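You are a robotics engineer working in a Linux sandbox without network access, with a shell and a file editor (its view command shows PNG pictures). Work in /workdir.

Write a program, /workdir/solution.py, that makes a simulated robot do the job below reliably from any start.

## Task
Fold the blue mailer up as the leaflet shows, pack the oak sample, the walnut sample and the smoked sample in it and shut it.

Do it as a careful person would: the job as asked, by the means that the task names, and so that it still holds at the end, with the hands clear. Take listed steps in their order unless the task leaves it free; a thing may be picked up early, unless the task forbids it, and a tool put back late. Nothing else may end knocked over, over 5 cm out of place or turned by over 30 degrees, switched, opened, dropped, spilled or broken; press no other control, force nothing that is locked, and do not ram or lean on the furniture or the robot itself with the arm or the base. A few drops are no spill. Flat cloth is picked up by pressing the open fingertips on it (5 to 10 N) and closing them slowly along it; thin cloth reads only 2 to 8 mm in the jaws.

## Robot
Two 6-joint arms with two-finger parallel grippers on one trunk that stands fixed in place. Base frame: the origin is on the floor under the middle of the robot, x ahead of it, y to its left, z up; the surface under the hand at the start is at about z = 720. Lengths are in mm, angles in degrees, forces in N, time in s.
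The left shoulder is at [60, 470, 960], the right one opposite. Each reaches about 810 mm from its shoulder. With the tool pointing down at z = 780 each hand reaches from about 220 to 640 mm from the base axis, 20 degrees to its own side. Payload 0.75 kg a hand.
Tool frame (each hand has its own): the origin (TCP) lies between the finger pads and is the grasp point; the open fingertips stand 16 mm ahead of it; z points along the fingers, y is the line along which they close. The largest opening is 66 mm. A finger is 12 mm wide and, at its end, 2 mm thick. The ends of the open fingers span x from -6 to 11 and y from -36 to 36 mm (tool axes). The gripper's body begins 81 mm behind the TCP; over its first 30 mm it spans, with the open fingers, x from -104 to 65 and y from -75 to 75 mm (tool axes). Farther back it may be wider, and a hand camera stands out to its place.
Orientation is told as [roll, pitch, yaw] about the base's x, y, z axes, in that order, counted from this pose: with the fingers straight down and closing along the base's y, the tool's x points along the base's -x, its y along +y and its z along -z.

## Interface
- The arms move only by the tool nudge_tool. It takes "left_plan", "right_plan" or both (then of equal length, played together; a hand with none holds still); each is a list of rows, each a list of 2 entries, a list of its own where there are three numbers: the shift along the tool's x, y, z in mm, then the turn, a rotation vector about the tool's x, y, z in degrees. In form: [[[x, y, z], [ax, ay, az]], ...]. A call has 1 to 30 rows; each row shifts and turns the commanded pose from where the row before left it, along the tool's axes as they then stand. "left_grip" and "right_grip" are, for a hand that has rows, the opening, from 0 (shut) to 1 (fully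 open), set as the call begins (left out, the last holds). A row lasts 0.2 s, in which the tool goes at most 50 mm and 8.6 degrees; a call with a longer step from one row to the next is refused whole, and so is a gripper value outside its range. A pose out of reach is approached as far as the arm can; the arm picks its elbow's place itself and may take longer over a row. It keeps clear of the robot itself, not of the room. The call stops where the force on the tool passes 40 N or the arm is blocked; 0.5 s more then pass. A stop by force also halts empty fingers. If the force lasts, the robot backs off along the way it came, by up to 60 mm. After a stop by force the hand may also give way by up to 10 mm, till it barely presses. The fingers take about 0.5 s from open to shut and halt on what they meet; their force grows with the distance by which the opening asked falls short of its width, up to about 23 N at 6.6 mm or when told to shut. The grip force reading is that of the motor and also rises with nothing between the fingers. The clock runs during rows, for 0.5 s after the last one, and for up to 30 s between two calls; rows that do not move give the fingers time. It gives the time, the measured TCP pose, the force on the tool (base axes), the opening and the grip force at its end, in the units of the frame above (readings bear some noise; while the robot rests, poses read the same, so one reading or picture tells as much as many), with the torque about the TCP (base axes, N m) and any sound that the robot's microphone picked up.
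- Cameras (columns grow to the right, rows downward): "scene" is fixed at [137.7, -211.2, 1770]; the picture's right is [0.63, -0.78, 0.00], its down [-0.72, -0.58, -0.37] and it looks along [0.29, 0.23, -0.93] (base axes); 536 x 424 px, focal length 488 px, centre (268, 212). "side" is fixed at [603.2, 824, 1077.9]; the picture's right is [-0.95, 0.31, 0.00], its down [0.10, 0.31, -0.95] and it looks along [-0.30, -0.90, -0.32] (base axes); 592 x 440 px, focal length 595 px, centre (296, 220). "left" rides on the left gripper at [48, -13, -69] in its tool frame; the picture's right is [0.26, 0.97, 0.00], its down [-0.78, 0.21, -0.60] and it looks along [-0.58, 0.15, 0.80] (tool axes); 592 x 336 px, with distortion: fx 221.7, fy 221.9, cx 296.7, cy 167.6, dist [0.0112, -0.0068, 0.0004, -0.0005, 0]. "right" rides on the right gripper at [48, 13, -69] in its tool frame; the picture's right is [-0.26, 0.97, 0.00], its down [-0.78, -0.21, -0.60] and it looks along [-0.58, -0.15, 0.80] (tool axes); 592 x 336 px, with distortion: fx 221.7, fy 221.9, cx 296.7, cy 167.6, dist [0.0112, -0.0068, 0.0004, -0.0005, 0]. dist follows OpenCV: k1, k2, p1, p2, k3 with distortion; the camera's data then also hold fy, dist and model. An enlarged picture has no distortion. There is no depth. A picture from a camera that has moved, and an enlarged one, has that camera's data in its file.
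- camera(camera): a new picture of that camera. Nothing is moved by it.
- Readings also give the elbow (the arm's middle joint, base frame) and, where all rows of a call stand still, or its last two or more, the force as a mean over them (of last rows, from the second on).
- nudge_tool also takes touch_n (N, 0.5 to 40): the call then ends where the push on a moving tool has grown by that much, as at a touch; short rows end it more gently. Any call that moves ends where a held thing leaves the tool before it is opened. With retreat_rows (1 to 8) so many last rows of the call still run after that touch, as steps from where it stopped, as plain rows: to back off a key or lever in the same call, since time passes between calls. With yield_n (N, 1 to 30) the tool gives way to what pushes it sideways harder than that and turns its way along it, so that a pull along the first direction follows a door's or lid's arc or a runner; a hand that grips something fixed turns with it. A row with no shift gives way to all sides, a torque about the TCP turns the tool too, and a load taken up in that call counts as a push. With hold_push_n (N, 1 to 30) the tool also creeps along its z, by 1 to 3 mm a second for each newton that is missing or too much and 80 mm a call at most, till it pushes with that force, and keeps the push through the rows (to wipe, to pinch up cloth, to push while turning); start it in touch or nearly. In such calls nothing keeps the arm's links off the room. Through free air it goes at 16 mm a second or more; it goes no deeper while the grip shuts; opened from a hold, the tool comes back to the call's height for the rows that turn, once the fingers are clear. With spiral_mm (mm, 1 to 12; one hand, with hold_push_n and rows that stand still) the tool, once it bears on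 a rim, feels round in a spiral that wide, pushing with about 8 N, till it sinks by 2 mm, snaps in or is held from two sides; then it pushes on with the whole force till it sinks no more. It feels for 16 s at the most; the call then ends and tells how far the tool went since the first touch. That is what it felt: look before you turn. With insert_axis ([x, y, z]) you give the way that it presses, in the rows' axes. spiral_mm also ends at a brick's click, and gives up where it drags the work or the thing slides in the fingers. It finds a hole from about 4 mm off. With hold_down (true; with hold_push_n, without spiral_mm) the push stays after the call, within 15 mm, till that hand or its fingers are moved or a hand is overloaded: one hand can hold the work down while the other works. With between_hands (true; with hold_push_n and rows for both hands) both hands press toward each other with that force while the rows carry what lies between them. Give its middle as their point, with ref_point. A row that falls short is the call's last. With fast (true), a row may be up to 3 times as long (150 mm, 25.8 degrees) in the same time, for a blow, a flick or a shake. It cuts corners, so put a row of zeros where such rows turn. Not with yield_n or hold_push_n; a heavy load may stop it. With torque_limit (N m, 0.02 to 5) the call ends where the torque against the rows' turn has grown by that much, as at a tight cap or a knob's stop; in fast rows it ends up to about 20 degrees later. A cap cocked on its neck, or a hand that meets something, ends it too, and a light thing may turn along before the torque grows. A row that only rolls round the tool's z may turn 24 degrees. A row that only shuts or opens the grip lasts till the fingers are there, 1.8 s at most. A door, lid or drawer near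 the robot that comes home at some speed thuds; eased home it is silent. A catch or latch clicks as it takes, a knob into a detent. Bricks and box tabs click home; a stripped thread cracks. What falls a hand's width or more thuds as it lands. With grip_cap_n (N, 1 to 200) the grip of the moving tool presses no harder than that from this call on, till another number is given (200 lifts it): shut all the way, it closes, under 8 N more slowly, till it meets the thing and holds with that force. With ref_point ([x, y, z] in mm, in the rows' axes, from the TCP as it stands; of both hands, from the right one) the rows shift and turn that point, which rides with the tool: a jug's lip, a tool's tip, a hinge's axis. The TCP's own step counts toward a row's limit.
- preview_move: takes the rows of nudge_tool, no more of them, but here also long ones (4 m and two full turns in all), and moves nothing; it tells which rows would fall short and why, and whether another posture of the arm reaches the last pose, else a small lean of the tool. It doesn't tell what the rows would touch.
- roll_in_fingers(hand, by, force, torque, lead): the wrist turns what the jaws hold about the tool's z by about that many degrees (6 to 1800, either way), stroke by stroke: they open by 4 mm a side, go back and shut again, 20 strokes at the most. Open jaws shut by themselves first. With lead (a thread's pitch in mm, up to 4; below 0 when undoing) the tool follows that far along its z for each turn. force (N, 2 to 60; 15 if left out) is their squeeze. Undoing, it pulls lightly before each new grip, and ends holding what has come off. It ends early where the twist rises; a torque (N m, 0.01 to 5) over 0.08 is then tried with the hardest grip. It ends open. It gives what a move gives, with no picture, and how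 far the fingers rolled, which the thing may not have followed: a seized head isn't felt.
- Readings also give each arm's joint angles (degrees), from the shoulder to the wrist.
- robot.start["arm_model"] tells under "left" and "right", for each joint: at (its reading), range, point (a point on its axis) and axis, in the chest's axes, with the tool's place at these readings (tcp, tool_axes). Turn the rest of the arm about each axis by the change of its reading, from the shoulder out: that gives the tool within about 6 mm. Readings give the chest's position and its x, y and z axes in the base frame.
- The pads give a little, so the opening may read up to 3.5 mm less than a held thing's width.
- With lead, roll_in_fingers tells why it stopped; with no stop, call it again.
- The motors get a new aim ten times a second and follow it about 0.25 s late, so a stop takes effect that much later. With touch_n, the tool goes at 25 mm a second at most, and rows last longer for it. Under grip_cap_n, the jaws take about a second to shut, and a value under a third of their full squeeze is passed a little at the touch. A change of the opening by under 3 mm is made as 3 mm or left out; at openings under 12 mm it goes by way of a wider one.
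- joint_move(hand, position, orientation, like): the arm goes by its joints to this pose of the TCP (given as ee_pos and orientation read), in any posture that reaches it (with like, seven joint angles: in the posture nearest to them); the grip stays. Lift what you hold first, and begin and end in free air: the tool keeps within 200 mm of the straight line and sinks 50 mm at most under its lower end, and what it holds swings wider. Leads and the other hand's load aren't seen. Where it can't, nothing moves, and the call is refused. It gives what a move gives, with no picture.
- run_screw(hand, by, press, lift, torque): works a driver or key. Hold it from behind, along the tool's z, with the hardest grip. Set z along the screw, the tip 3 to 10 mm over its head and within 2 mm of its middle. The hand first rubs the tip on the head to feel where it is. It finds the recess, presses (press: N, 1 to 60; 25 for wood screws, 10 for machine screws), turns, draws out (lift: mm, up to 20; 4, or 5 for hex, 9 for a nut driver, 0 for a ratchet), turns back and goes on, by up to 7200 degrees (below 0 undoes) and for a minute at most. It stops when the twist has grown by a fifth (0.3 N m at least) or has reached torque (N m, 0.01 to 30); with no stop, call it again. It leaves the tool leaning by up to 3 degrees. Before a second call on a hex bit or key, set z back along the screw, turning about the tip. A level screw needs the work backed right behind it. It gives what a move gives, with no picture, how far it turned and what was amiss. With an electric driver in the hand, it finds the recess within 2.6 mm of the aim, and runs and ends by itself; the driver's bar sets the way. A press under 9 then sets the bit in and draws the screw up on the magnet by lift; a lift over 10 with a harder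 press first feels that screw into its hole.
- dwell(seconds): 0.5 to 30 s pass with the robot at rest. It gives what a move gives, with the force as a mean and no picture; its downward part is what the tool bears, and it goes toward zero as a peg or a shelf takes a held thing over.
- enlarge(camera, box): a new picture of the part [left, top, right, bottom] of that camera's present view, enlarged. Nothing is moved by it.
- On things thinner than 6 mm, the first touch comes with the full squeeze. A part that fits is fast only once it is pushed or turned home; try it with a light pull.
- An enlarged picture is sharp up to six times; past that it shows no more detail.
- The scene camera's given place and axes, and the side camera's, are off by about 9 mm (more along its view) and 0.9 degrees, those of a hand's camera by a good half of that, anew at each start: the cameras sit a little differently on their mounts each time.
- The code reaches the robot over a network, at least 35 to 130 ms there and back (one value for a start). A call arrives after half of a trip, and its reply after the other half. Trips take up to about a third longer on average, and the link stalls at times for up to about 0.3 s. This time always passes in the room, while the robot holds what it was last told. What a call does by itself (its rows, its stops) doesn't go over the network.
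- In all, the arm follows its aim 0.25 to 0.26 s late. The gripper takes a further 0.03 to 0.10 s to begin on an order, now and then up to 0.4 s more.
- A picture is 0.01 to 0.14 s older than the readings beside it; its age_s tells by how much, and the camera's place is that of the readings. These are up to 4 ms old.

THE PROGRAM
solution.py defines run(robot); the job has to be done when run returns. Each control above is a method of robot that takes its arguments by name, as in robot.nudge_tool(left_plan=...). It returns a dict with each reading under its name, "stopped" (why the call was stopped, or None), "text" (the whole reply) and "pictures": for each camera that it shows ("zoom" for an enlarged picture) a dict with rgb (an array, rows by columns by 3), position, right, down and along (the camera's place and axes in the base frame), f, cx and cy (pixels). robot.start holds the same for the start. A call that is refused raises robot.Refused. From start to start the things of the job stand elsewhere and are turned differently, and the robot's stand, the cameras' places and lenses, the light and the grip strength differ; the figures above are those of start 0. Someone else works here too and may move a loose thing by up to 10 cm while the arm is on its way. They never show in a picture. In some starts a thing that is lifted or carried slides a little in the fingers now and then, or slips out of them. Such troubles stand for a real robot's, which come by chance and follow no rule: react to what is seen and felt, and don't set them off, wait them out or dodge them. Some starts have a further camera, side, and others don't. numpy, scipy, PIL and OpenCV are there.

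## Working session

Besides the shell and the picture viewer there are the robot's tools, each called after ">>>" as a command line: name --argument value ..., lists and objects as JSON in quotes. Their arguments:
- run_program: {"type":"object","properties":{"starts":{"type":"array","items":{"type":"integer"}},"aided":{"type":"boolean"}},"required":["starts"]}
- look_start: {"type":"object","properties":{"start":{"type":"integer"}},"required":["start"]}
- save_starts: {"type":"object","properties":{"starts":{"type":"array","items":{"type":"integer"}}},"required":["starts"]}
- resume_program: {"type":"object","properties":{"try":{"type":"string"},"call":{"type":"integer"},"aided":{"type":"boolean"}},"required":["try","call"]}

Start 0 reads:
clock: 0.0
left_ee_pos: [361.5, 210.6, 974.7]
left_orientation: [0.7, 0.8, -0.2]
left_contact_force: [0.2, 0.4, -0.3]
left_ft_torque: [0.0, 0.02, 0.02]
left_width: 65.9
left_gripper_force: 0.1
left_joint angles: [40.7, 9.8, 0.0, 93.9, 0.0, 77.4, 40.5]
left_elbow: [143.0, 397.9, 1244.9]
right_ee_pos: [392.4, -139.5, 945.1]
right_orientation: [-0.9, 0.9, 0.3]
right_contact_force: [-0.4, 0.5, -0.5]
right_ft_torque: [0.02, 0.03, -0.01]
right_width: 65.9
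right_gripper_force: 0.1
right_joint angles: [44.8, 24.9, 0.0, 77.1, 0.0, 79.4, 44.5]
right_elbow: [188.0, -342.9, 1207.0]
chest position: [0.1, -0.1, 960.0]
chest axes: [[1.0, -0.0004, 0.0], [0.0004, 1.0, 0.0], [0.0, 0.0, 1.0]]
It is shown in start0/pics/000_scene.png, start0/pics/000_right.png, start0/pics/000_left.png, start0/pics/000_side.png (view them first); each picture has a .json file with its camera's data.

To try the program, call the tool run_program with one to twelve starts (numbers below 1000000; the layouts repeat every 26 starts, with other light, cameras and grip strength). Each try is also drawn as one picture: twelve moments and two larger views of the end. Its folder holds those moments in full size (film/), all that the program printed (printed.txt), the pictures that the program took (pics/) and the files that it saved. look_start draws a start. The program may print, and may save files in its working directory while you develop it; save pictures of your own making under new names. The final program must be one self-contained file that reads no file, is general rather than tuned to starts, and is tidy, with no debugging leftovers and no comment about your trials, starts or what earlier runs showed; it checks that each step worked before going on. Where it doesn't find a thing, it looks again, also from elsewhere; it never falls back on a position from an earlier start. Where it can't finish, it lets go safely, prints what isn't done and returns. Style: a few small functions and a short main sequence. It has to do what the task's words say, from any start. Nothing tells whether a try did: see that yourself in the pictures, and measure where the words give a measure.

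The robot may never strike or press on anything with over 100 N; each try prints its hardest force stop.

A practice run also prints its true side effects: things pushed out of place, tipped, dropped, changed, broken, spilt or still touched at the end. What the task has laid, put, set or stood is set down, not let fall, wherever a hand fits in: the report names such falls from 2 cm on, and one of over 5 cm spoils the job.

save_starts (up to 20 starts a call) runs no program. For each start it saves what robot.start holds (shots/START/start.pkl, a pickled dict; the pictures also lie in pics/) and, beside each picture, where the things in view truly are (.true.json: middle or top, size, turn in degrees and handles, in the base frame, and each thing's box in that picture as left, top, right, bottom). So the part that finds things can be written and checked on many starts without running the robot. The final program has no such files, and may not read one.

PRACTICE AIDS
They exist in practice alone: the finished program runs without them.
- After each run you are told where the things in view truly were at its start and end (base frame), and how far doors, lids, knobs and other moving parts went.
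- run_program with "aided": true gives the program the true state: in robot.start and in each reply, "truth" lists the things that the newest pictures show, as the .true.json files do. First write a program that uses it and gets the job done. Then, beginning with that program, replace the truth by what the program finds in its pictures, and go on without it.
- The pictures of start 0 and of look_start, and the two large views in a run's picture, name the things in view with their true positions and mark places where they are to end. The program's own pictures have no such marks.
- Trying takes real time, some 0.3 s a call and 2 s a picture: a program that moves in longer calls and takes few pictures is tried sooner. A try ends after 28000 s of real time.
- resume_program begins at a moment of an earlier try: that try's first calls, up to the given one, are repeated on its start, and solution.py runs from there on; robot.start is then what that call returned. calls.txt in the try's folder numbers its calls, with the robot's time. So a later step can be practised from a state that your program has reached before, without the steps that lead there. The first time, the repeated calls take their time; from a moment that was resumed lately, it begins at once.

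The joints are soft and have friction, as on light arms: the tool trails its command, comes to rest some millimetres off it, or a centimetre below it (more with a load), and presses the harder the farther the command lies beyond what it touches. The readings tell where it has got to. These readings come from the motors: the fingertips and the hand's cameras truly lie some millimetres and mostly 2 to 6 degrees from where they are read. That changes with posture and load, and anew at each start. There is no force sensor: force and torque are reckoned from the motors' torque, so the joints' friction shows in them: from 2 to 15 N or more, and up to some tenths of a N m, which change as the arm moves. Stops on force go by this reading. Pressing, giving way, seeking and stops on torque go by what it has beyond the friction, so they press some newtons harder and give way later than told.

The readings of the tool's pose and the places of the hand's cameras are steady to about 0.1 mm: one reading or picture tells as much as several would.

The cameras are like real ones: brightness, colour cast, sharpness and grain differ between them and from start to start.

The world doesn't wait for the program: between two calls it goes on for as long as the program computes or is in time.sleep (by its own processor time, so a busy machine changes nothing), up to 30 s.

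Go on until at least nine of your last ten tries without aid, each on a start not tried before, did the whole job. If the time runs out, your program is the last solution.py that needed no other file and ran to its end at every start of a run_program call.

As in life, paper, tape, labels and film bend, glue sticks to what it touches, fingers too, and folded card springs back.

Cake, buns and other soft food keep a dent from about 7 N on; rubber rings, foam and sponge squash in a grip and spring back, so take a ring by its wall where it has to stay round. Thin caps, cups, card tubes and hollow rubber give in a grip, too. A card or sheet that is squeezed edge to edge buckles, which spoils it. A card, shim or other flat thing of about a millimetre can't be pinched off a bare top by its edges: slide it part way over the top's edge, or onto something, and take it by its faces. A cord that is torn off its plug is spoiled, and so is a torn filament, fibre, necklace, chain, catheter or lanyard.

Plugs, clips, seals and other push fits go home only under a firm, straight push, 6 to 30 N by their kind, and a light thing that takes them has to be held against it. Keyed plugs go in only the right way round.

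```bash
cd /workdir; ls -laR . | head -50; for f in start0/pics/*.json; do echo $f; cat $f; echo; done
```

```text
.:
total 16
drwxr-xr-x  4 agent agent 4096 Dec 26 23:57 .
drwxr-xr-x 22 root  root  4096 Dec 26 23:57 ..
drwxr-xr-x  2 agent agent 4096 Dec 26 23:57 pics
drwxr-xr-x  3 agent agent 4096 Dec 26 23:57 start0

./pics:
total 8
drwxr-xr-x 2 agent agent 4096 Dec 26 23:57 .
drwxr-xr-x 4 agent agent 4096 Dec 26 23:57 ..

./start0:
total 12
drwxr-xr-x 3 agent agent 4096 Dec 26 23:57 .
drwxr-xr-x 4 agent agent 4096 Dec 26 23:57 ..
drwxr-xr-x 2 agent agent 4096 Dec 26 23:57 pics

./start0/pics:
total 1356
drwxr-xr-x 2 agent agent   4096 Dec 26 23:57 .
drwxr-xr-x 3 agent agent   4096 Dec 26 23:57 ..
-rw-r--r-- 1 agent agent    273 Jan  1  1970 000_left.json
-rw-r--r-- 1 agent agent 281550 Jan  1  1970 000_left.png
-rw-r--r-- 1 agent agent    277 Jan  1  1970 000_right.json
-rw-r--r-- 1 agent agent 322172 Jan  1  1970 000_right.png
-rw-r--r-- 1 agent agent    194 Jan  1  1970 000_scene.json
-rw-r--r-- 1 agent agent 394263 Jan  1  1970 000_scene.png
-rw-r--r-- 1 agent agent    196 Jan  1  1970 000_side.json
-rw-r--r-- 1 agent agent 359371 Jan  1  1970 000_side.png
start0/pics/000_left.json
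{"position": [315.1, 196.7, 1043.7], "right": [-0.2514, 0.9677, 0.016], "down": [0.7851, 0.1943, 0.5882], "along": [0.566, 0.1605, -0.8086], "f": 221.7, "cx": 296.7, "cy": 167.6, "fy": 221.9, "dist": [0.0112, -0.0068, 0.0004, -0.0005, 0], "model": "radial", "age_s": 0.051}
start0/pics/000_right.json
{"position": [345.5, -126.1, 1014.4], "right": [0.2519, 0.9676, -0.0198], "down": [0.7865, -0.1928, 0.5867], "along": [0.5638, -0.1633, -0.8095], "f": 221.7, "cx": 296.7, "cy": 167.6, "fy": 221.9, "dist": [0.0112, -0.0068, 0.0004, -0.0005, 0], "model": "radial", "age_s": 0.03}
start0/pics/000_scene.json
{"position": [137.7, -211.2, 1770.0], "right": [0.6257, -0.78, 0.0], "down": [-0.7243, -0.581, -0.3712], "along": [0.2896, 0.2323, -0.9285], "f": 487.5, "cx": 268.0, "cy": 212.0, "age_s": 0.031}
start0/pics/000_side.json
{"position": [603.2, 824.0, 1077.9], "right": [-0.9495, 0.3137, 0.0], "down": [0.1018, 0.3082, -0.9459], "along": [-0.2967, -0.8981, -0.3246], "f": 594.7, "cx": 296.0, "cy": 220.0, "age_s": 0.021}
```

View /workdir/start0/pics/000_scene.png

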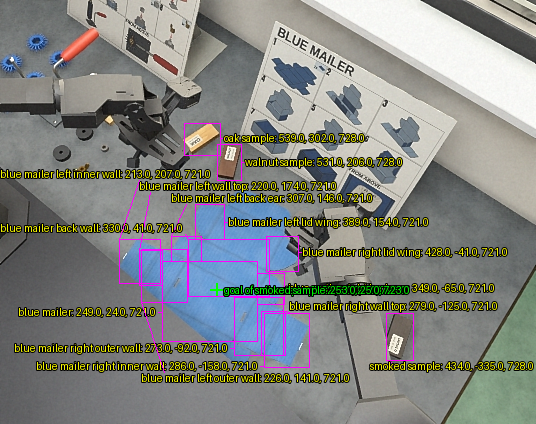

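View /workdir/start0/pics/000_right.png

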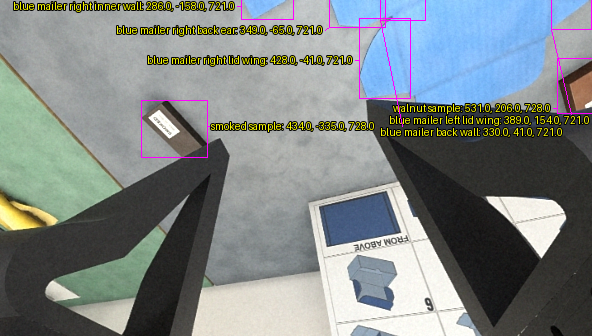

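View /workdir/start0/pics/000_left.png

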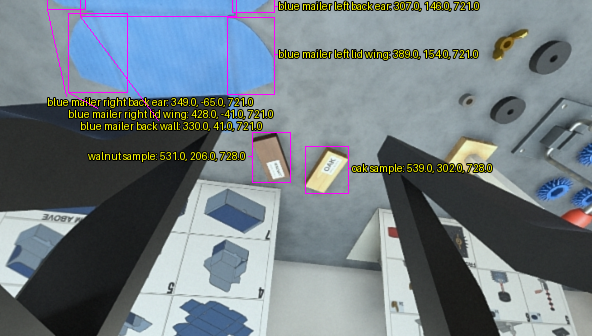

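View /workdir/start0/pics/000_side.png

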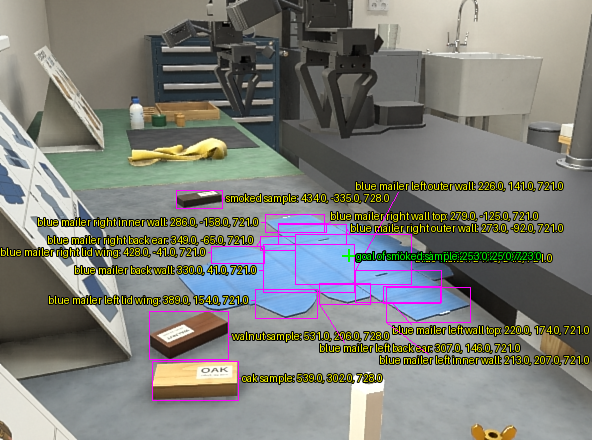

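>>> save_starts --starts '[0,1,2,3,4,5,6,7,8,9,10,11,12]'

```text
shots/0: start.pkl, pics/000_scene.true.json, pics/000_right.true.json, pics/000_left.true.json, pics/000_side.true.json
shots/1: start.pkl, pics/000_scene.true.json, pics/000_right.true.json, pics/000_left.true.json, pics/000_side.true.json
shots/2: start.pkl, pics/000_scene.true.json, pics/000_right.true.json, pics/000_left.true.json, pics/000_side.true.json
shots/3: start.pkl, pics/000_scene.true.json, pics/000_right.true.json, pics/000_left.true.json, pics/000_side.true.json
shots/4: start.pkl, pics/000_scene.true.json, pics/000_right.true.json, pics/000_left.true.json, pics/000_side.true.json
shots/5: start.pkl, pics/000_scene.true.json, pics/000_right.true.json, pics/000_left.true.json, pics/000_side.true.json
shots/6: start.pkl, pics/000_scene.true.json, pics/000_right.true.json, pics/000_left.true.json, pics/000_side.true.json
shots/7: start.pkl, pics/000_scene.true.json, pics/000_right.true.json, pics/000_left.true.json, pics/000_side.true.json
shots/8: start.pkl, pics/000_scene.true.json, pics/000_right.true.json, pics/000_left.true.json, pics/000_side.true.json
shots/9: start.pkl, pics/000_scene.true.json, pics/000_right.true.json, pics/000_left.true.json, pics/000_side.true.json
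shots/10: start.pkl, pics/000_scene.true.json, pics/000_right.true.json, pics/000_left.true.json, pics/000_side.true.json
shots/11: start.pkl, pics/000_scene.true.json, pics/000_right.true.json, pics/000_left.true.json, pics/000_side.true.json
shots/12: start.pkl, pics/000_scene.true.json, pics/000_right.true.json, pics/000_left.true.json, pics/000_side.true.json
```

```bash
cd /workdir; nproc; free -g; python3 -c "
import sys; print(sys.version)
import numpy, scipy, cv2, PIL; print(numpy.__version__, scipy.__version__, cv2.__version__, PIL.__version__)"; pip list 2>/dev/null | head -80
```

```text
2
               total        used        free      shared  buff/cache   available
Mem:               3           0           3           0           0           3
Swap:              0           0           0
3.13.15 (main, Aug  5 2026, 12:25:43) [GCC 15.3.0]
2.3.5 1.16.1 4.12.0 12.3.0
```

>>> save_starts --starts '[13,14,15,16,17,18,19,20,21,22,23,24,25]'

```text
shots/13: start.pkl, pics/000_scene.true.json, pics/000_right.true.json, pics/000_left.true.json, pics/000_side.true.json
shots/14: start.pkl, pics/000_scene.true.json, pics/000_right.true.json, pics/000_left.true.json, pics/000_side.true.json
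shots/15: start.pkl, pics/000_scene.true.json, pics/000_right.true.json, pics/000_left.true.json, pics/000_side.true.json
shots/16: start.pkl, pics/000_scene.true.json, pics/000_right.true.json, pics/000_left.true.json, pics/000_side.true.json
shots/17: start.pkl, pics/000_scene.true.json, pics/000_right.true.json, pics/000_left.true.json, pics/000_side.true.json
shots/18: start.pkl, pics/000_scene.true.json, pics/000_right.true.json, pics/000_left.true.json, pics/000_side.true.json
shots/19: start.pkl, pics/000_scene.true.json, pics/000_right.true.json, pics/000_left.true.json, pics/000_side.true.json
shots/20: start.pkl, pics/000_scene.true.json, pics/000_right.true.json, pics/000_left.true.json, pics/000_side.true.json
shots/21: start.pkl, pics/000_scene.true.json, pics/000_right.true.json, pics/000_left.true.json, pics/000_side.true.json
shots/22: start.pkl, pics/000_scene.true.json, pics/000_right.true.json, pics/000_left.true.json, pics/000_side.true.json
shots/23: start.pkl, pics/000_scene.true.json, pics/000_right.true.json, pics/000_left.true.json, pics/000_side.true.json
shots/24: start.pkl, pics/000_scene.true.json, pics/000_right.true.json, pics/000_left.true.json, pics/000_side.true.json
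shots/25: start.pkl, pics/000_scene.true.json, pics/000_right.true.json, pics/000_left.true.json, pics/000_side.true.json
```

```bash
cd /workdir; cat shots/0/pics/000_scene.true.json; python3 -c "
import pickle
d=pickle.load(open('shots/0/start.pkl','rb'))
for k,v in d.items():
    if k!='pictures': print(k, v)
print({k:{a:(b if a!='rgb' else b.shape) for a,b in v.items()} for k,v in d['pictures'].items()})
"
```

```text
{"time_s": 0.0, "things": [{"name": "blue mailer", "centre": [249.0, 24.0, 721.0], "size": [176.0, 103.0, 3.0], "yaw": -79.0, "tilt": 0, "foot_top_z": [720.0, 723.0], "box": [162, 261, 257, 341]}, {"name": "oak sample", "centre": [539.0, 302.0, 728.0], "size": [84.0, 40.0, 16.0], "yaw": 167.0, "tilt": 0, "foot_top_z": [720.0, 736.0], "box": [184, 123, 220, 155]}, {"name": "blue mailer inside", "top": [253.0, 25.0, 723.0], "size": [132.0, 76.0], "yaw": -79.0}, {"name": "walnut sample", "centre": [531.0, 206.0, 728.0], "size": [84.0, 40.0, 16.0], "yaw": 27.0, "tilt": 0, "foot_top_z": [720.0, 736.0], "box": [217, 144, 241, 180]}, {"name": "smoked sample", "centre": [434.0, -335.0, 728.0], "size": [84.0, 40.0, 16.0], "yaw": -165.0, "tilt": 0, "foot_top_z": [720.0, 736.0], "box": [386, 313, 413, 360]}, {"name": "blue mailer right back ear", "centre": [349.0, -65.0, 721.0], "handles": [[349.0, -83.0, 721.0]], "moves": "turns", "axis": [-0.98, -0.2, 0.0], "pivot": [347.0, -43.0, 721.0], "now": 0.0, "shut_open": [90.0, 0.0], "box": [257, 273, 284, 304]}, {"name": "blue mailer right lid wing", "centre": [428.0, -41.0, 721.0], "handles": [[442.0, -60.0, 721.0]], "moves": "turns", "axis": [-0.98, -0.2, 0.0], "pivot": [422.0, -20.0, 721.0], "now": 0.0, "shut_open": [90.0, 0.0], "box": [266, 236, 298, 271]}, {"name": "blue mailer right inner wall", "centre": [286.0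, -158.0, 721.0], "handles": [[290.0, -180.0, 721.0]], "moves": "turns", "axis": [-0.98, -0.2, 0.0], "pivot": [280.0, -129.0, 721.0], "now": -0.0, "shut_open": [90.0, 0.0], "box": [264, 313, 309, 367]}, {"name": "blue mailer right wall top", "centre": [279.0, -125.0, 721.0], "moves": "turns", "axis": [-0.98, -0.2, 0.0], "pivot": [279.0, -122.0, 721.0], "now": -0.0, "shut_open": [90.0, 0.0], "box": [261, 311, 285, 355]}, {"name": "blue mailer right outer wall", "centre": [273.0, -92.0, 721.0], "moves": "turns", "axis": [-0.98, -0.2, 0.0], "pivot": [267.0, -62.0, 721.0], "now": -0.0, "shut_open": [90.0, 0.0], "box": [234, 297, 283, 355]}, {"name": "blue mailer left lid wing", "centre": [389.0, 154.0, 721.0], "handles": [[395.0, 177.0, 721.0]], "moves": "turns", "axis": [0.98, 0.2, 0.0], "pivot": [392.0, 131.0, 721.0], "now": 0.0, "shut_open": [90.0, 0.0], "box": [195, 204, 224, 239]}, {"name": "blue mailer left back ear", "centre": [307.0, 146.0, 721.0], "handles": [[300.0, 161.0, 721.0]], "moves": "turns", "axis": [0.98, 0.2, 0.0], "pivot": [314.0, 124.0, 721.0], "now": 0.0, "shut_open": [90.0, 0.0], "box": [171, 236, 201, 261]}, {"name": "blue mailer left wall top", "centre": [220.0, 174.0, 721.0], "moves": "turns", "axis": [0.98, 0.2, 0.0], "pivot": [220.0, 171.0, 721.0], "now": -0.0, "shut_open": [90.0, 0.0], "box": [139, 250, 162, 285]}, {"name": "blue mailer back wall", "centre": [330.0, 41.0, 721.0], "moves": "turns", "axis": [0.2, -0.98, 0.0], "pivot": [300.0, 35.0, 721.0], "now": -0.0, "shut_open": [90.0, 0.0], "box": [188, 239, 269, 296]}, {"name": "blue mailer left inner wall", "centre": [213.0, 207.0, 721.0], "handles": [[209.0, 229.0, 721.0]], "moves": "turns", "axis": [0.98, 0.2, 0.0], "pivot": [219.0, 178.0, 721.0], "now": -0.0, "shut_open": [90.0, 0.0], "box":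 [119, 239, 160, 283]}, {"name": "blue mailer left outer wall", "centre": [226.0, 141.0, 721.0], "moves": "turns", "axis": [0.98, 0.2, 0.0], "pivot": [232.0, 111.0, 721.0], "now": -0.0, "shut_open": [90.0, 0.0], "box": [141, 249, 187, 302]}]}stopped None
text clock: 0.0
left_ee_pos: [361.5, 210.6, 974.7]
left_orientation: [0.7, 0.8, -0.2]
left_contact_force: [0.2, 0.4, -0.3]
left_ft_torque: [0.0, 0.02, 0.02]
left_width: 65.9
left_gripper_force: 0.1
left_joint angles: [40.7, 9.8, 0.0, 93.9, 0.0, 77.4, 40.5]
left_elbow: [143.0, 397.9, 1244.9]
right_ee_pos: [392.4, -139.5, 945.1]
right_orientation: [-0.9, 0.9, 0.3]
right_contact_force: [-0.4, 0.5, -0.5]
right_ft_torque: [0.02, 0.03, -0.01]
right_width: 65.9
right_gripper_force: 0.1
right_joint angles: [44.8, 24.9, 0.0, 77.1, 0.0, 79.4, 44.5]
right_elbow: [188.0, -342.9, 1207.0]
chest position: [0.1, -0.1, 960.0]
chest axes: [[1.0, -0.0004, 0.0], [0.0004, 1.0, 0.0], [0.0, 0.0, 1.0]]
clock 0.0
left_ee_pos [361.5, 210.6, 974.7]
left_orientation [0.7, 0.8, -0.2]
left_contact_force [0.2, 0.4, -0.3]
left_ft_torque [0.0, 0.02, 0.02]
left_width 65.9
left_gripper_force 0.1
left_joint angles [40.7, 9.8, 0.0, 93.9, 0.0, 77.4, 40.5]
left_elbow [143.0, 397.9, 1244.9]
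right_ee_pos [392.4, -139.5, 945.1]
right_orientation [-0.9, 0.9, 0.3]
right_contact_force [-0.4, 0.5, -0.5]
right_ft_torque [0.02, 0.03, -0.01]
right_width 65.9
right_gripper_force 0.1
right_joint angles [44.8, 24.9, 0.0, 77.1, 0.0, 79.4, 44.5]
right_elbow [188.0, -342.9, 1207.0]
chest position [0.1, -0.1, 960.0]
chest axes [[1.0, -0.0004, 0.0], [0.0004, 1.0, 0.0], [0.0, 0.0, 1.0]]
arm_model {'left': {'at': [40.71, 9.81, 0.0, 93.9, 0.01, 77.4, 40.47], 'range': [[-175.0, 175.0], [-104.0, 70.0], [0.0, 0.0], [2.0, 178.0], [-175.0, 175.0], [-105.0, 126.0], [-175.0, 175.0]], 'point': [[60.0, 470.0, -48.0], [60.0, 470.0, 0.0], [60.0, 470.0, 0.0], [143.2, 398.4, 285.5], [290.5, 271.7, 238.1], [364.2, 208.3, 214.4], [362.6, 209.6, 109.7]], 'axis': [[0.0, 0.0, -1.0], [0.6522, 0.7581, 0.0], [0.0, 0.0, 0.0], [0.6522, 0.7581, 0.0], [-0.7365, 0.6336, 0.237], [0.6522, 0.7581, -0.0001], [0.0146, -0.0125, 0.9998]], 'slides': [False, False, False, False, False, False, False], 'tcp': [361.3, 210.8, 14.7], 'tool_axes': [[-0.9999, 0.0032, 0.0139], [0.0034, 0.9999, 0.0124], [-0.0139, 0.0125, -0.9998]]}, 'right': {'at': [44.84, 24.85, 0.0, 77.14, 0.03, 79.37, 44.5], 'range': [[-175.0, 175.0], [-104.0, 70.0], [0.0, 0.0], [2.0, 178.0], [-175.0, 175.0], [-105.0, 126.0], [-175.0, 175.0]], 'point': [[60.0, -470.0, -48.0], [60.0, -470.0, 0.0], [60.0, -470.0, 0.0], [187.7, -343.0, 247.2], [326.4, -205.0, 205.6], [395.8, -136.1, 184.8], [394.0, -137.8, 80.1]], 'axis': [[0.0, 0.0, 1.0], [-0.7051, 0.7091, 0.0], [0.0, 0.0, 0.0], [-0.7051, 0.7091, 0.0], [0.6936, 0.6897, -0.2078], [-0.705, 0.7092, 0.0006], [-0.0173, -0.0164, -0.9997]], 'slides': [False, False, False, False, False, False, False], 'tcp': [392.4, -139.3, -14.9], 'tool_axes': [[-0.9999, -0.0049, 0.0166], [-0.0052, 0.9999, -0.0163], [-0.0165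, -0.0164, -0.9997]]}}
{'scene': {'position': array([ 137.7, -211.2, 1770. ]), 'right': array([ 0.6257, -0.78  ,  0.    ]), 'down': array([-0.7243, -0.581 , -0.3712]), 'along': array([ 0.2896,  0.2323, -0.9285]), 'f': 487.5, 'cx': 268.0, 'cy': 212.0, 'age_s': 0.031, 'rgb': (424, 536, 3)}, 'right': {'position': array([ 345.5, -126.1, 1014.4]), 'right': array([ 0.2519,  0.9676, -0.0198]), 'down': array([ 0.7865, -0.1928,  0.5867]), 'along': array([ 0.5638, -0.1633, -0.8095]), 'f': 221.7, 'cx': 296.7, 'cy': 167.6, 'fy': 221.9, 'dist': array([ 0.0112, -0.0068,  0.0004, -0.0005,  0.    ]), 'model': 'radial', 'age_s': 0.03, 'rgb': (336, 592, 3)}, 'left': {'position': array([ 315.1,  196.7, 1043.7]), 'right': array([-0.2514,  0.9677,  0.016 ]), 'down': array([0.7851, 0.1943, 0.5882]), 'along': array([ 0.566 ,  0.1605, -0.8086]), 'f': 221.7, 'cx': 296.7, 'cy': 167.6, 'fy': 221.9, 'dist': array([ 0.0112, -0.0068,  0.0004, -0.0005,  0.    ]), 'model': 'radial', 'age_s': 0.051, 'rgb': (336, 592, 3)}, 'side': {'position': array([ 603.2,  824. , 1077.9]), 'right': array([-0.9495,  0.3137,  0.    ]), 'down': array([ 0.1018,  0.3082, -0.9459]), 'along': array([-0.2967, -0.8981, -0.3246]), 'f': 594.7, 'cx': 296.0, 'cy': 220.0, 'age_s': 0.021, 'rgb': (440, 592, 3)}}
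```

```bash
cd /workdir; mkdir -p dev; cat > dev/mont.py <<'E'
import pickle,sys,numpy as np,cv2
from PIL import Image
def load(i): return pickle.load(open(f'/workdir/shots/{i}/start.pkl','rb'))
if __name__=='__main__':
  for k,rng in enumerate([range(0,9),range(9,18),range(18,26)]):
    ims=[]
    for i in rng:
        im=load(i)['pictures']['scene']['rgb'].copy()
        im=cv2.resize(im,(536,424))
        cv2.putText(im,str(i),(5,25),0,0.9,(255,0,0),2); ims.append(im)
    while len(ims)<9: ims.append(ims[0]*0)
    Image.fromarray(np.vstack([np.hstack(ims[j*3:j*3+3]) for j in range(3)])).save(f'/workdir/dev/m{k}.png')
E
python3 dev/mont.py; python3 - <<'E'
import json
for i in range(26):
    t=json.load(open(f'/workdir/shots/{i}/pics/000_scene.true.json'))['things']
    print(i,' | '.join(f"{x['name']} {x.get('centre',x.get('top'))} {x.get('size')} {x.get('yaw')}" for x in t if 'moves' not in x).replace('.0',''))
E
```

```text
0 blue mailer [249, 24, 721] [176, 103, 3] -79 | oak sample [539, 302, 728] [84, 40, 16] 167 | blue mailer inside [253, 25, 723] [132, 76] -79 | walnut sample [531, 206, 728] [84, 40, 16] 27 | smoked sample [434, -335, 728] [84, 40, 16] -165
1 blue mailer [321, -21, 721] [176, 103, 3] -107 | oak sample [637, 219, 728] [84, 40, 16] 31 | blue mailer inside [325, -22, 723] [132, 76] -107 | walnut sample [521, 218, 728] [84, 40, 16] 79 | smoked sample [570, -425, 728] [84, 40, 16] 93
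2 blue mailer [345, 123, 721] [176, 103, 3] -123 | oak sample [430, 424, 728] [84, 40, 16] -101 | blue mailer inside [349, 121, 723] [132, 76] -123 | walnut sample [552, 236, 728] [84, 40, 16] -84 | smoked sample [510, -160, 728] [84, 40, 16] 179 | six-sided core [508, 585, 798] [20, 23, 128] -90 | steel collar [423, 520, 725] [18, 18, 10] 180 | brass wing nut [348, 518, 730] [40, 16, 21] -20
3 blue mailer [357, 131, 721] [176, 103, 3] -128 | oak sample [558, 467, 728] [84, 40, 16] 158 | blue mailer inside [360, 128, 723] [132, 76] -128 | walnut sample [538, 367, 728] [84, 40, 16] 111 | smoked sample [438, -160, 728] [84, 40, 16] -4
4 blue mailer [311, -6, 721] [176, 103, 3] -100 | oak sample [375, 255, 728] [84, 40, 16] 140 | blue mailer inside [315, -7, 723] [132, 76] -100 | walnut sample [494, 227, 728] [84, 40, 16] 91 | smoked sample [617, -228, 728] [84, 40, 16] -7
5 blue mailer [320, -88, 721] [176, 103, 3] -113 | oak sample [417, 249, 728] [84, 40, 16] -126 | blue mailer inside [323, -89, 723] [132, 76] -113 | walnut sample [523, 43, 728] [84, 40, 16] 32 | smoked sample [481, -346, 728] [84, 40, 16] -169 | steel collar [373, 370, 725] [18, 18, 10] 180 | brass wing nut [298, 368, 730] [40, 16, 21] -20 | six-sided core [458, 435, 798] [20, 23, 128] -90
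6 blue mailer [304, 100, 721] [176, 103, 3] -110 | oak sample [397, 398, 728] [84, 40, 16] 156 | blue mailer inside [308, 99, 723] [132, 76] -110 | walnut sample [555, 302, 728] [84, 40, 16] 113 | smoked sample [386, -193, 728] [84, 40, 16] -63 | six-sided core [508, 585, 798] [20, 23, 128] -90
7 blue mailer [350, -101, 721] [176, 103, 3] -97 | oak sample [438, 324, 728] [84, 40, 16] -170 | blue mailer inside [354, -102, 723] [132, 76] -97 | walnut sample [485, 185, 728] [84, 40, 16] -5 | smoked sample [451, -335, 728] [84, 40, 16] 119
8 blue mailer [281, -6, 721] [176, 103, 3] -110 | oak sample [526, 168, 728] [84, 40, 16] -92 | blue mailer inside [285, -8, 723] [132, 76] -110 | walnut sample [441, 312, 728] [84, 40, 16] -146 | smoked sample [446, -270, 728] [84, 40, 16] -91
9 blue mailer [311, -34, 721] [176, 103, 3] -52 | oak sample [463, 248, 728] [84, 40, 16] 57 | blue mailer inside [314, -32, 723] [132, 76] -52 | walnut sample [466, 408, 728] [84, 40, 16] 25 | smoked sample [553, -261, 728] [84, 40, 16] 124
10 blue mailer [310, 130, 721] [176, 103, 3] -94 | oak sample [543, 409, 728] [84, 40, 16] 69 | blue mailer inside [314, 129, 723] [132, 76] -94 | walnut sample [563, 271, 728] [84, 40, 16] 120 | smoked sample [517, -205, 728] [84, 40, 16] 41 | six-sided core [508, 535, 798] [20, 23, 128] -90 | steel collar [423, 470, 725] [18, 18, 10] 180 | brass wing nut [348, 468, 730] [40, 16, 21] -20
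11 blue mailer [345, -39, 721] [176, 103, 3] -56 | oak sample [357, 248, 728] [84, 40, 16] -143 | blue mailer inside [348, -37, 723] [132, 76] -56 | walnut sample [561, 247, 728] [84, 40, 16] 57 | smoked sample [527, -267, 728] [84, 40, 16] -99
12 blue mailer [330, -74, 721] [176, 103, 3] -62 | oak sample [539, 237, 728] [84, 40, 16] -3 | blue mailer inside [334, -72, 723] [132, 76] -62 | walnut sample [650, 131, 728] [84, 40, 16] -19 | smoked sample [533, -277, 728] [84, 40, 16] 20
13 blue mailer [327, 71, 721] [176, 103, 3] -111 | oak sample [397, 394, 728] [84, 40, 16] 160 | blue mailer inside [331, 70, 723] [132, 76] -111 | walnut sample [563, 301, 728] [84, 40, 16] 3 | smoked sample [548, -168, 728] [84, 40, 16] 78
14 blue mailer [328, -14, 721] [176, 103, 3] -79 | oak sample [470, 301, 728] [84, 40, 16] -158 | blue mailer inside [332, -13, 723] [132, 76] -79 | walnut sample [547, 218, 728] [84, 40, 16] -1 | smoked sample [510, -177, 728] [84, 40, 16] 35
15 blue mailer [344, -68, 721] [176, 103, 3] -109 | oak sample [360, 198, 728] [84, 40, 16] 173 | blue mailer inside [348, -69, 723] [132, 76] -109 | walnut sample [504, 271, 728] [84, 40, 16] 17 | smoked sample [407, -321, 728] [84, 40, 16] -108
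16 blue mailer [381, -169, 721] [176, 103, 3] -104 | oak sample [572, 202, 728] [84, 40, 16] 151 | blue mailer inside [385, -170, 723] [132, 76] -104 | walnut sample [529, 33, 728] [84, 40, 16] -92 | smoked sample [447, -419, 728] [84, 40, 16] 94
17 blue mailer [378, -5, 721] [176, 103, 3] -119 | oak sample [351, 258, 728] [84, 40, 16] 43 | blue mailer inside [381, -7, 723] [132, 76] -119 | walnut sample [572, 186, 728] [84, 40, 16] -174 | smoked sample [508, -259, 728] [84, 40, 16] 180
18 blue mailer [254, 89, 721] [176, 103, 3] -70 | oak sample [411, 356, 728] [84, 40, 16] -113 | blue mailer inside [258, 90, 723] [132, 76] -70 | walnut sample [551, 177, 728] [84, 40, 16] -48 | smoked sample [455, -254, 728] [84, 40, 16] -71
19 blue mailer [353, -101, 721] [176, 103, 3] -71 | oak sample [386, 350, 728] [84, 40, 16] -41 | blue mailer inside [356, -100, 723] [132, 76] -71 | walnut sample [463, 143, 728] [84, 40, 16] 143 | smoked sample [610, -227, 728] [84, 40, 16] -12
20 blue mailer [312, -78, 721] [176, 103, 3] -59 | oak sample [429, 236, 728] [84, 40, 16] 4 | blue mailer inside [316, -76, 723] [132, 76] -59 | walnut sample [538, 156, 728] [84, 40, 16] -46 | smoked sample [535, -270, 728] [84, 40, 16] -98
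21 blue mailer [361, 28, 721] [176, 103, 3] -122 | oak sample [361, 284, 728] [84, 40, 16] -100 | blue mailer inside [365, 26, 723] [132, 76] -122 | walnut sample [520, 269, 728] [84, 40, 16] -131 | smoked sample [474, -260, 728] [84, 40, 16] 156
22 blue mailer [293, 79, 721] [176, 103, 3] -87 | oak sample [427, 315, 728] [84, 40, 16] -149 | blue mailer inside [297, 79, 723] [132, 76] -87 | walnut sample [591, 309, 728] [84, 40, 16] -54 | smoked sample [515, -269, 728] [84, 40, 16] 107 | brass wing nut [348, 468, 730] [40, 16, 21] -20 | steel collar [423, 470, 725] [18, 18, 10] 180
23 blue mailer [271, -57, 721] [176, 103, 3] -98 | oak sample [397, 197, 728] [84, 40, 16] 79 | blue mailer inside [275, -58, 723] [132, 76] -98 | walnut sample [520, 133, 728] [84, 40, 16] 56 | smoked sample [345, -311, 728] [84, 40, 16] 122
24 blue mailer [324, 86, 721] [176, 103, 3] -93 | oak sample [454, 368, 728] [84, 40, 16] -174 | blue mailer inside [328, 86, 723] [132, 76] -93 | walnut sample [522, 270, 728] [84, 40, 16] 99 | smoked sample [393, -269, 728] [84, 40, 16] -93 | six-sided core [458, 535, 798] [20, 23, 128] -90 | steel collar [373, 470, 725] [18, 18, 10] 180
25 blue mailer [312, -28, 721] [176, 103, 3] -84 | oak sample [549, 376, 728] [84, 40, 16] 162 | blue mailer inside [316, -27, 723] [132, 76] -84 | walnut sample [514, 273, 728] [84, 40, 16] 127 | smoked sample [447, -216, 728] [84, 40, 16] -90
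```

View /workdir/dev/m0.png

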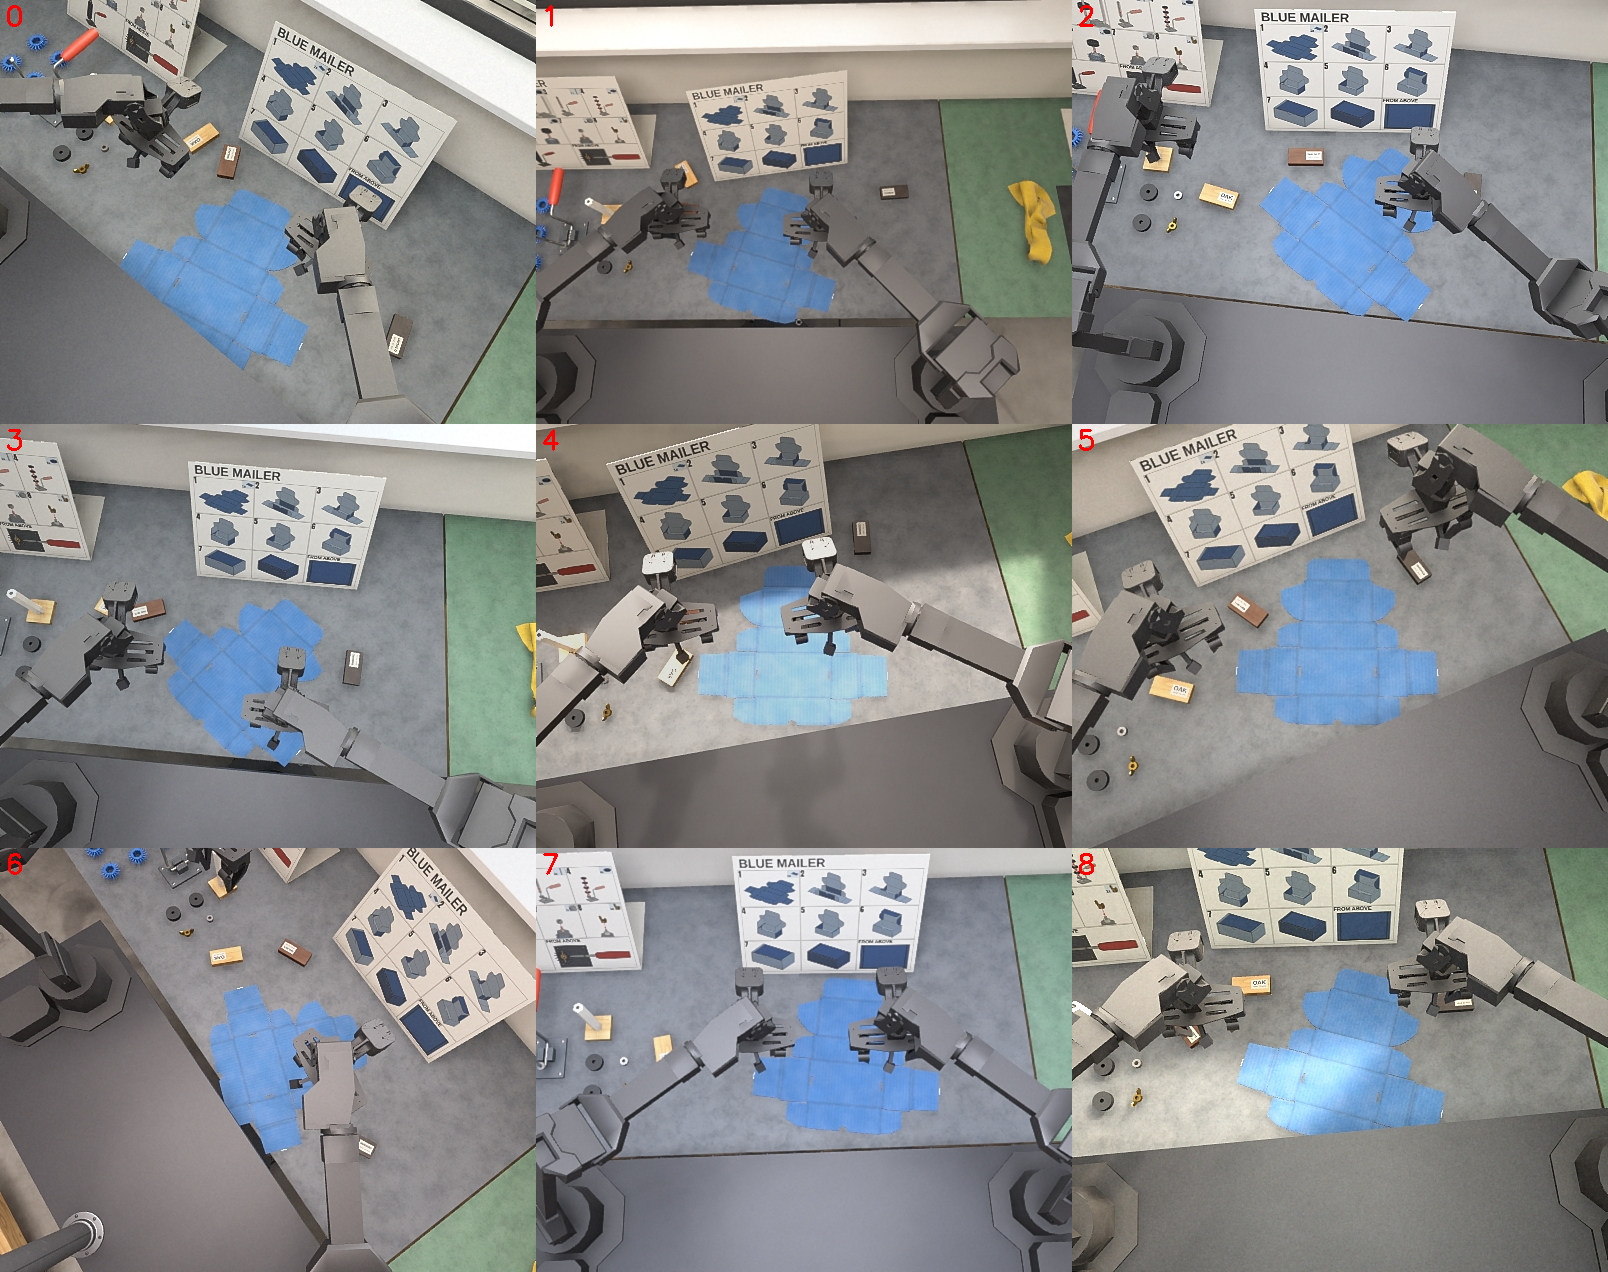

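View /workdir/dev/m1.png

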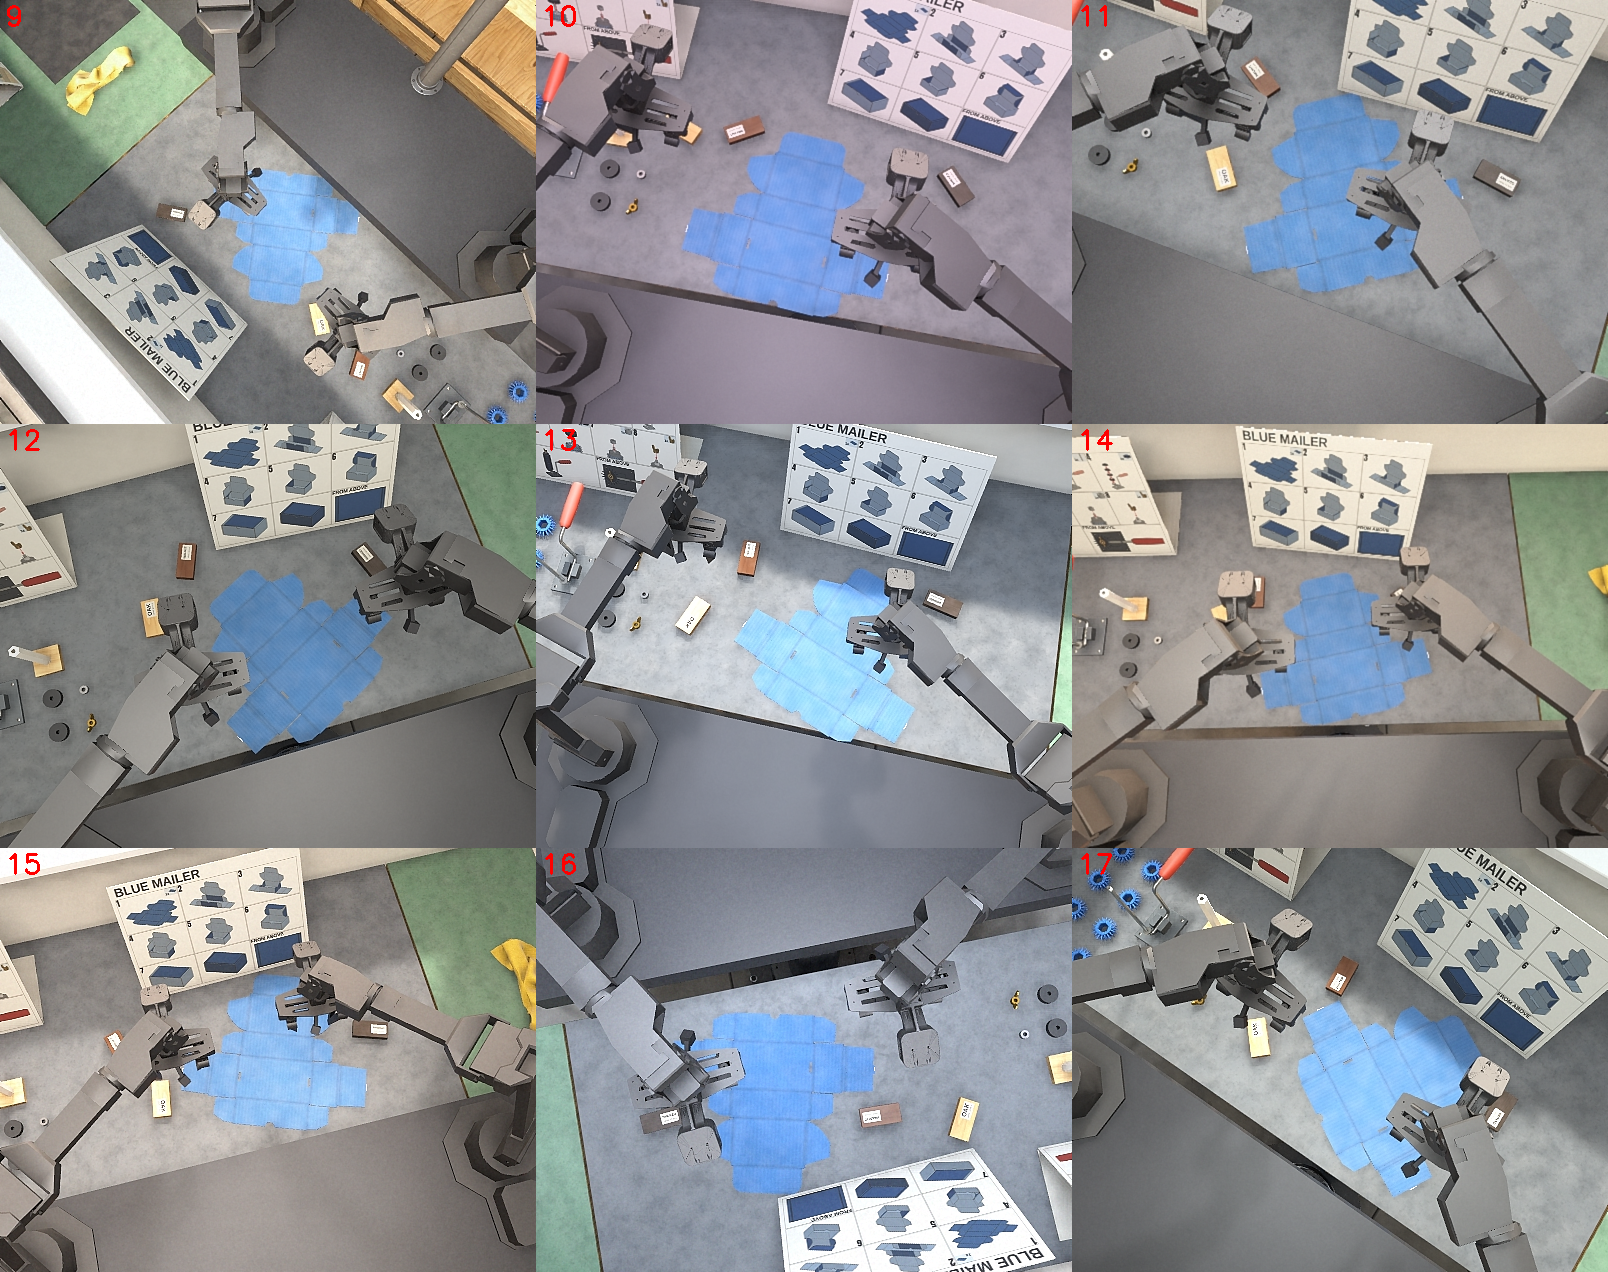

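```bash
cd /workdir; cat > solution.py <<'E'
import numpy as np
from PIL import Image
def run(robot):
    print(robot.start.get('truth'))
    def z(cam,box,n):
        r=robot.enlarge(camera=cam,box=box)
        p=r['pictures']['zoom']; print({k:v for k,v in p.items() if k!='rgb'},p['rgb'].shape)
        Image.fromarray(p['rgb']).save(n+'.png')
    z('scene',[180,25,320,115],'l1')
    z('scene',[260,35,400,125],'l2')
    z('scene',[180,85,320,175],'l3')
    z('scene',[260,85,400,175],'l4')
    z('scene',[80,160,290,350],'b1')
E
```

```text
(no output)
```

>>> run_program --starts '[3]' --aided true

```text
start 3: the program ran to its end; ended at 1 s after 5 calls; force stops 0; side effects: none; picture: runs/003_start3/film.png
truly, at the start (base frame, mm): blue mailer middle [357.0, 131.0, 721.0], turned -128.0 degrees; oak sample middle [558.0, 467.0, 728.0], turned 158.0 degrees; blue mailer inside top [360.0, 128.0, 723.0], turned -128.0 degrees; walnut sample middle [538.0, 367.0, 728.0], turned 111.0 degrees; smoked sample middle [438.0, -160.0, 728.0], turned -4.0 degrees; blue mailer right wall top middle [263.0, 10.0, 721.0], turned to -0.0 degrees (shut 90.0, open 0.0); blue mailer right outer wall middle [284.0, 37.0, 721.0], turned to -0.0 degrees (shut 90.0, open 0.0); blue mailer right inner wall middle [242.0, -15.0, 721.0], turned to -0.0 degrees (shut 90.0, open 0.0); blue mailer right back ear middle [354.0, -4.0, 721.0], turned to 0.0 degrees (shut 90.0, open 0.0); blue mailer right front ear middle [227.0, 96.0, 721.0], turned to -0.0 degrees (shut 90.0, open 0.0); blue mailer right lid wing middle [423.0, -48.0, 721.0], turned to 0.0 degrees (shut 90.0, open 0.0); blue mailer back wall middle [422.0, 80.0, 721.0], turned to -0.0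 degrees (shut 90.0, open 0.0); blue mailer left front ear middle [360.0, 265.0, 721.0], turned to -0.0 degrees (shut 90.0, open 0.0); blue mailer front wall middle [293.0, 181.0, 721.0], turned to 0.0 degrees (shut 90.0, open 0.0); blue mailer left outer wall middle [431.0, 224.0, 721.0], turned to -0.0 degrees (shut 90.0, open 0.0); blue mailer left wall top middle [452.0, 251.0, 721.0], turned to -0.0 degrees (shut 90.0, open 0.0)
truly, at the end (base frame, mm): blue mailer middle [357.0, 131.0, 721.0], turned -128.0 degrees; oak sample middle [558.0, 467.0, 728.0], turned 158.0 degrees; blue mailer inside top [360.0, 128.0, 723.0], turned -128.0 degrees; walnut sample middle [538.0, 367.0, 728.0], turned 111.0 degrees; smoked sample middle [438.0, -160.0, 728.0], turned -4.0 degrees; blue mailer right wall top middle [263.0, 10.0, 721.0], turned to -0.0 degrees (shut 90.0, open 0.0); blue mailer right outer wall middle [284.0, 37.0, 721.0], turned to -0.0 degrees (shut 90.0, open 0.0); blue mailer right inner wall middle [242.0, -15.0, 721.0], turned to -0.0 degrees (shut 90.0, open 0.0); blue mailer right back ear middle [354.0, -4.0, 721.0], turned to 0.0 degrees (shut 90.0, open 0.0); blue mailer right front ear middle [227.0, 96.0, 721.0], turned to -0.0 degrees (shut 90.0, open 0.0); blue mailer right lid wing middle [423.0, -48.0, 721.0], turned to 0.0 degrees (shut 90.0, open 0.0); blue mailer back wall middle [422.0, 80.0, 721.0], turned to -0.0 degrees (shut 90.0, open 0.0); blue mailer left front ear middle [360.0, 265.0, 721.0], turned to -0.0 degrees (shut 90.0, open 0.0); blue mailer front wall middle [293.0, 181.0, 721.0], turned to 0.0 degrees (shut 90.0, open 0.0); blue mailer left outer wall middle [431.0, 224.0, 721.0], turned to -0.0 degrees (shut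 90.0, open 0.0); blue mailer left wall top middle [452.0, 251.0, 721.0], turned to -0.0 degrees (shut 90.0, open 0.0)
truly, parts that move: blue mailer right wall top turns from 90 (shut) to 0 (open) degrees: -0 at the start, -0 to -0 on the way, -0 at the end; blue mailer right outer wall turns from 90 (shut) to 0 (open) degrees: -0 at the start, -0 to -0 on the way, -0 at the end; blue mailer right inner wall turns from 90 (shut) to 0 (open) degrees: -0 at the start, -0 to -0 on the way, -0 at the end; blue mailer right back ear turns from 90 (shut) to 0 (open) degrees: 0 at the start, 0 to 0 on the way, 0 at the end; blue mailer right front ear turns from 90 (shut) to 0 (open) degrees: -0 at the start, -0 to -0 on the way, -0 at the end; blue mailer right lid wing turns from 90 (shut) to 0 (open) degrees: 0 at the start, 0 to 0 on the way, 0 at the end; blue mailer back wall turns from 90 (shut) to 0 (open) degrees: -0 at the start, -0 to -0 on the way, -0 at the end; blue mailer left front ear turns from 90 (shut) to 0 (open) degrees: -0 at the start, -0 to -0 on the way, -0 at the end
240.0, 115.0, 721.0], 'now': -0.0, 'shut_open': [90.0, 0.0]}, {'name': 'blue mailer right lid wing', 'centre': [423.0, -48.0, 721.0], 'handles': [[418.0, -71.0, 721.0]], 'moves': 'turns', 'axis': [-0.79, 0.62, 0.0], 'pivot': [436.0, -29.0, 721.0], 'now': 0.0, 'shut_open': [90.0, 0.0]}, {'name': 'blue mailer back wall', 'centre': [422.0, 80.0, 721.0], 'moves': 'turns', 'axis': [-0.62, -0.79, 0.0], 'pivot': [398.0, 99.0, 721.0], 'now': -0.0, 'shut_open': [90.0, 0.0]}, {'name': 'blue mailer left front ear', 'centre': [360.0, 265.0, 721.0], 'handles': [[374.0, 276.0, 721.0]], 'moves': 'turns', 'axis': [0.79, -0.62, 0.0], 'pivot': [345.0, 248.0, 721.0], 'now': -0.0, 'shut_open': [90.0, 0.0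]}, {'name': 'blue mailer front wall', 'centre': [293.0, 181.0, 721.0], 'moves': 'turns', 'axis': [0.62, 0.79, 0.0], 'pivot': [317.0, 162.0, 721.0], 'now': 0.0, 'shut_open': [90.0, 0.0]}, {'name': 'blue mailer left outer wall', 'centre': [431.0, 224.0, 721.0], 'moves': 'turns', 'axis': [0.79, -0.62, 0.0], 'pivot': [412.0, 200.0, 721.0], 'now': -0.0, 'shut_open': [90.0, 0.0]}, {'name': 'blue mailer left wall top', 'centre': [452.0, 251.0, 721.0], 'moves': 'turns', 'axis': [0.79, -0.62, 0.0], 'pivot': [450.0, 248.0, 721.0], 'now': -0.0, 'shut_open': [90.0, 0.0]}]
{'position': array([ 224.2,   54.4, 1756.8]), 'right': array([ 0.092 , -0.9958,  0.    ]), 'down': array([-0.9666, -0.0894, -0.24  ]), 'along': array([ 0.239 ,  0.0221, -0.9708]), 'f': 1607.6, 'cx': 336.9, 'cy': 755.7, 'age_s': 0.1} (424, 536, 3)
{'position': array([ 224.2,   54.4, 1756.8]), 'right': array([ 0.092 , -0.9958,  0.    ]), 'down': array([-0.9666, -0.0894, -0.24  ]), 'along': array([ 0.239 ,  0.0221, -0.9708]), 'f': 1607.6, 'cx': 30.6, 'cy': 717.4, 'age_s': 0.11} (424, 536, 3)
{'position': array([ 224.2,   54.4, 1756.8]), 'right': array([ 0.092 , -0.9958,  0.    ]), 'down': array([-0.9666, -0.0894, -0.24  ]), 'along': array([ 0.239 ,  0.0221, -0.9708]), 'f': 1607.6, 'cx': 336.9, 'cy': 525.9, 'age_s': 0.087} (424, 536, 3)
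{'position': array([ 224.2,   54.4, 1756.8]), 'right': array([ 0.092 , -0.9958,  0.    ]), 'down': array([-0.9666, -0.0894, -0.24  ]), 'along': array([ 0.239 ,  0.0221, -0.9708]), 'f': 1607.6, 'cx': 30.6, 'cy': 525.9, 'age_s': 0.087} (424, 536, 3)
{'position': array([ 224.2,   54.4, 1756.8]), 'right': array([ 0.092 , -0.9958,  0.    ]), 'down': array([-0.9666, -0.0894, -0.24  ]), 'along': array([ 0.239 ,  0.0221, -0.9708]), 'f': 937.0, 'cx': 453.2, 'cy': 116.0, 'age_s': 0.097} (424, 536, 3)
```

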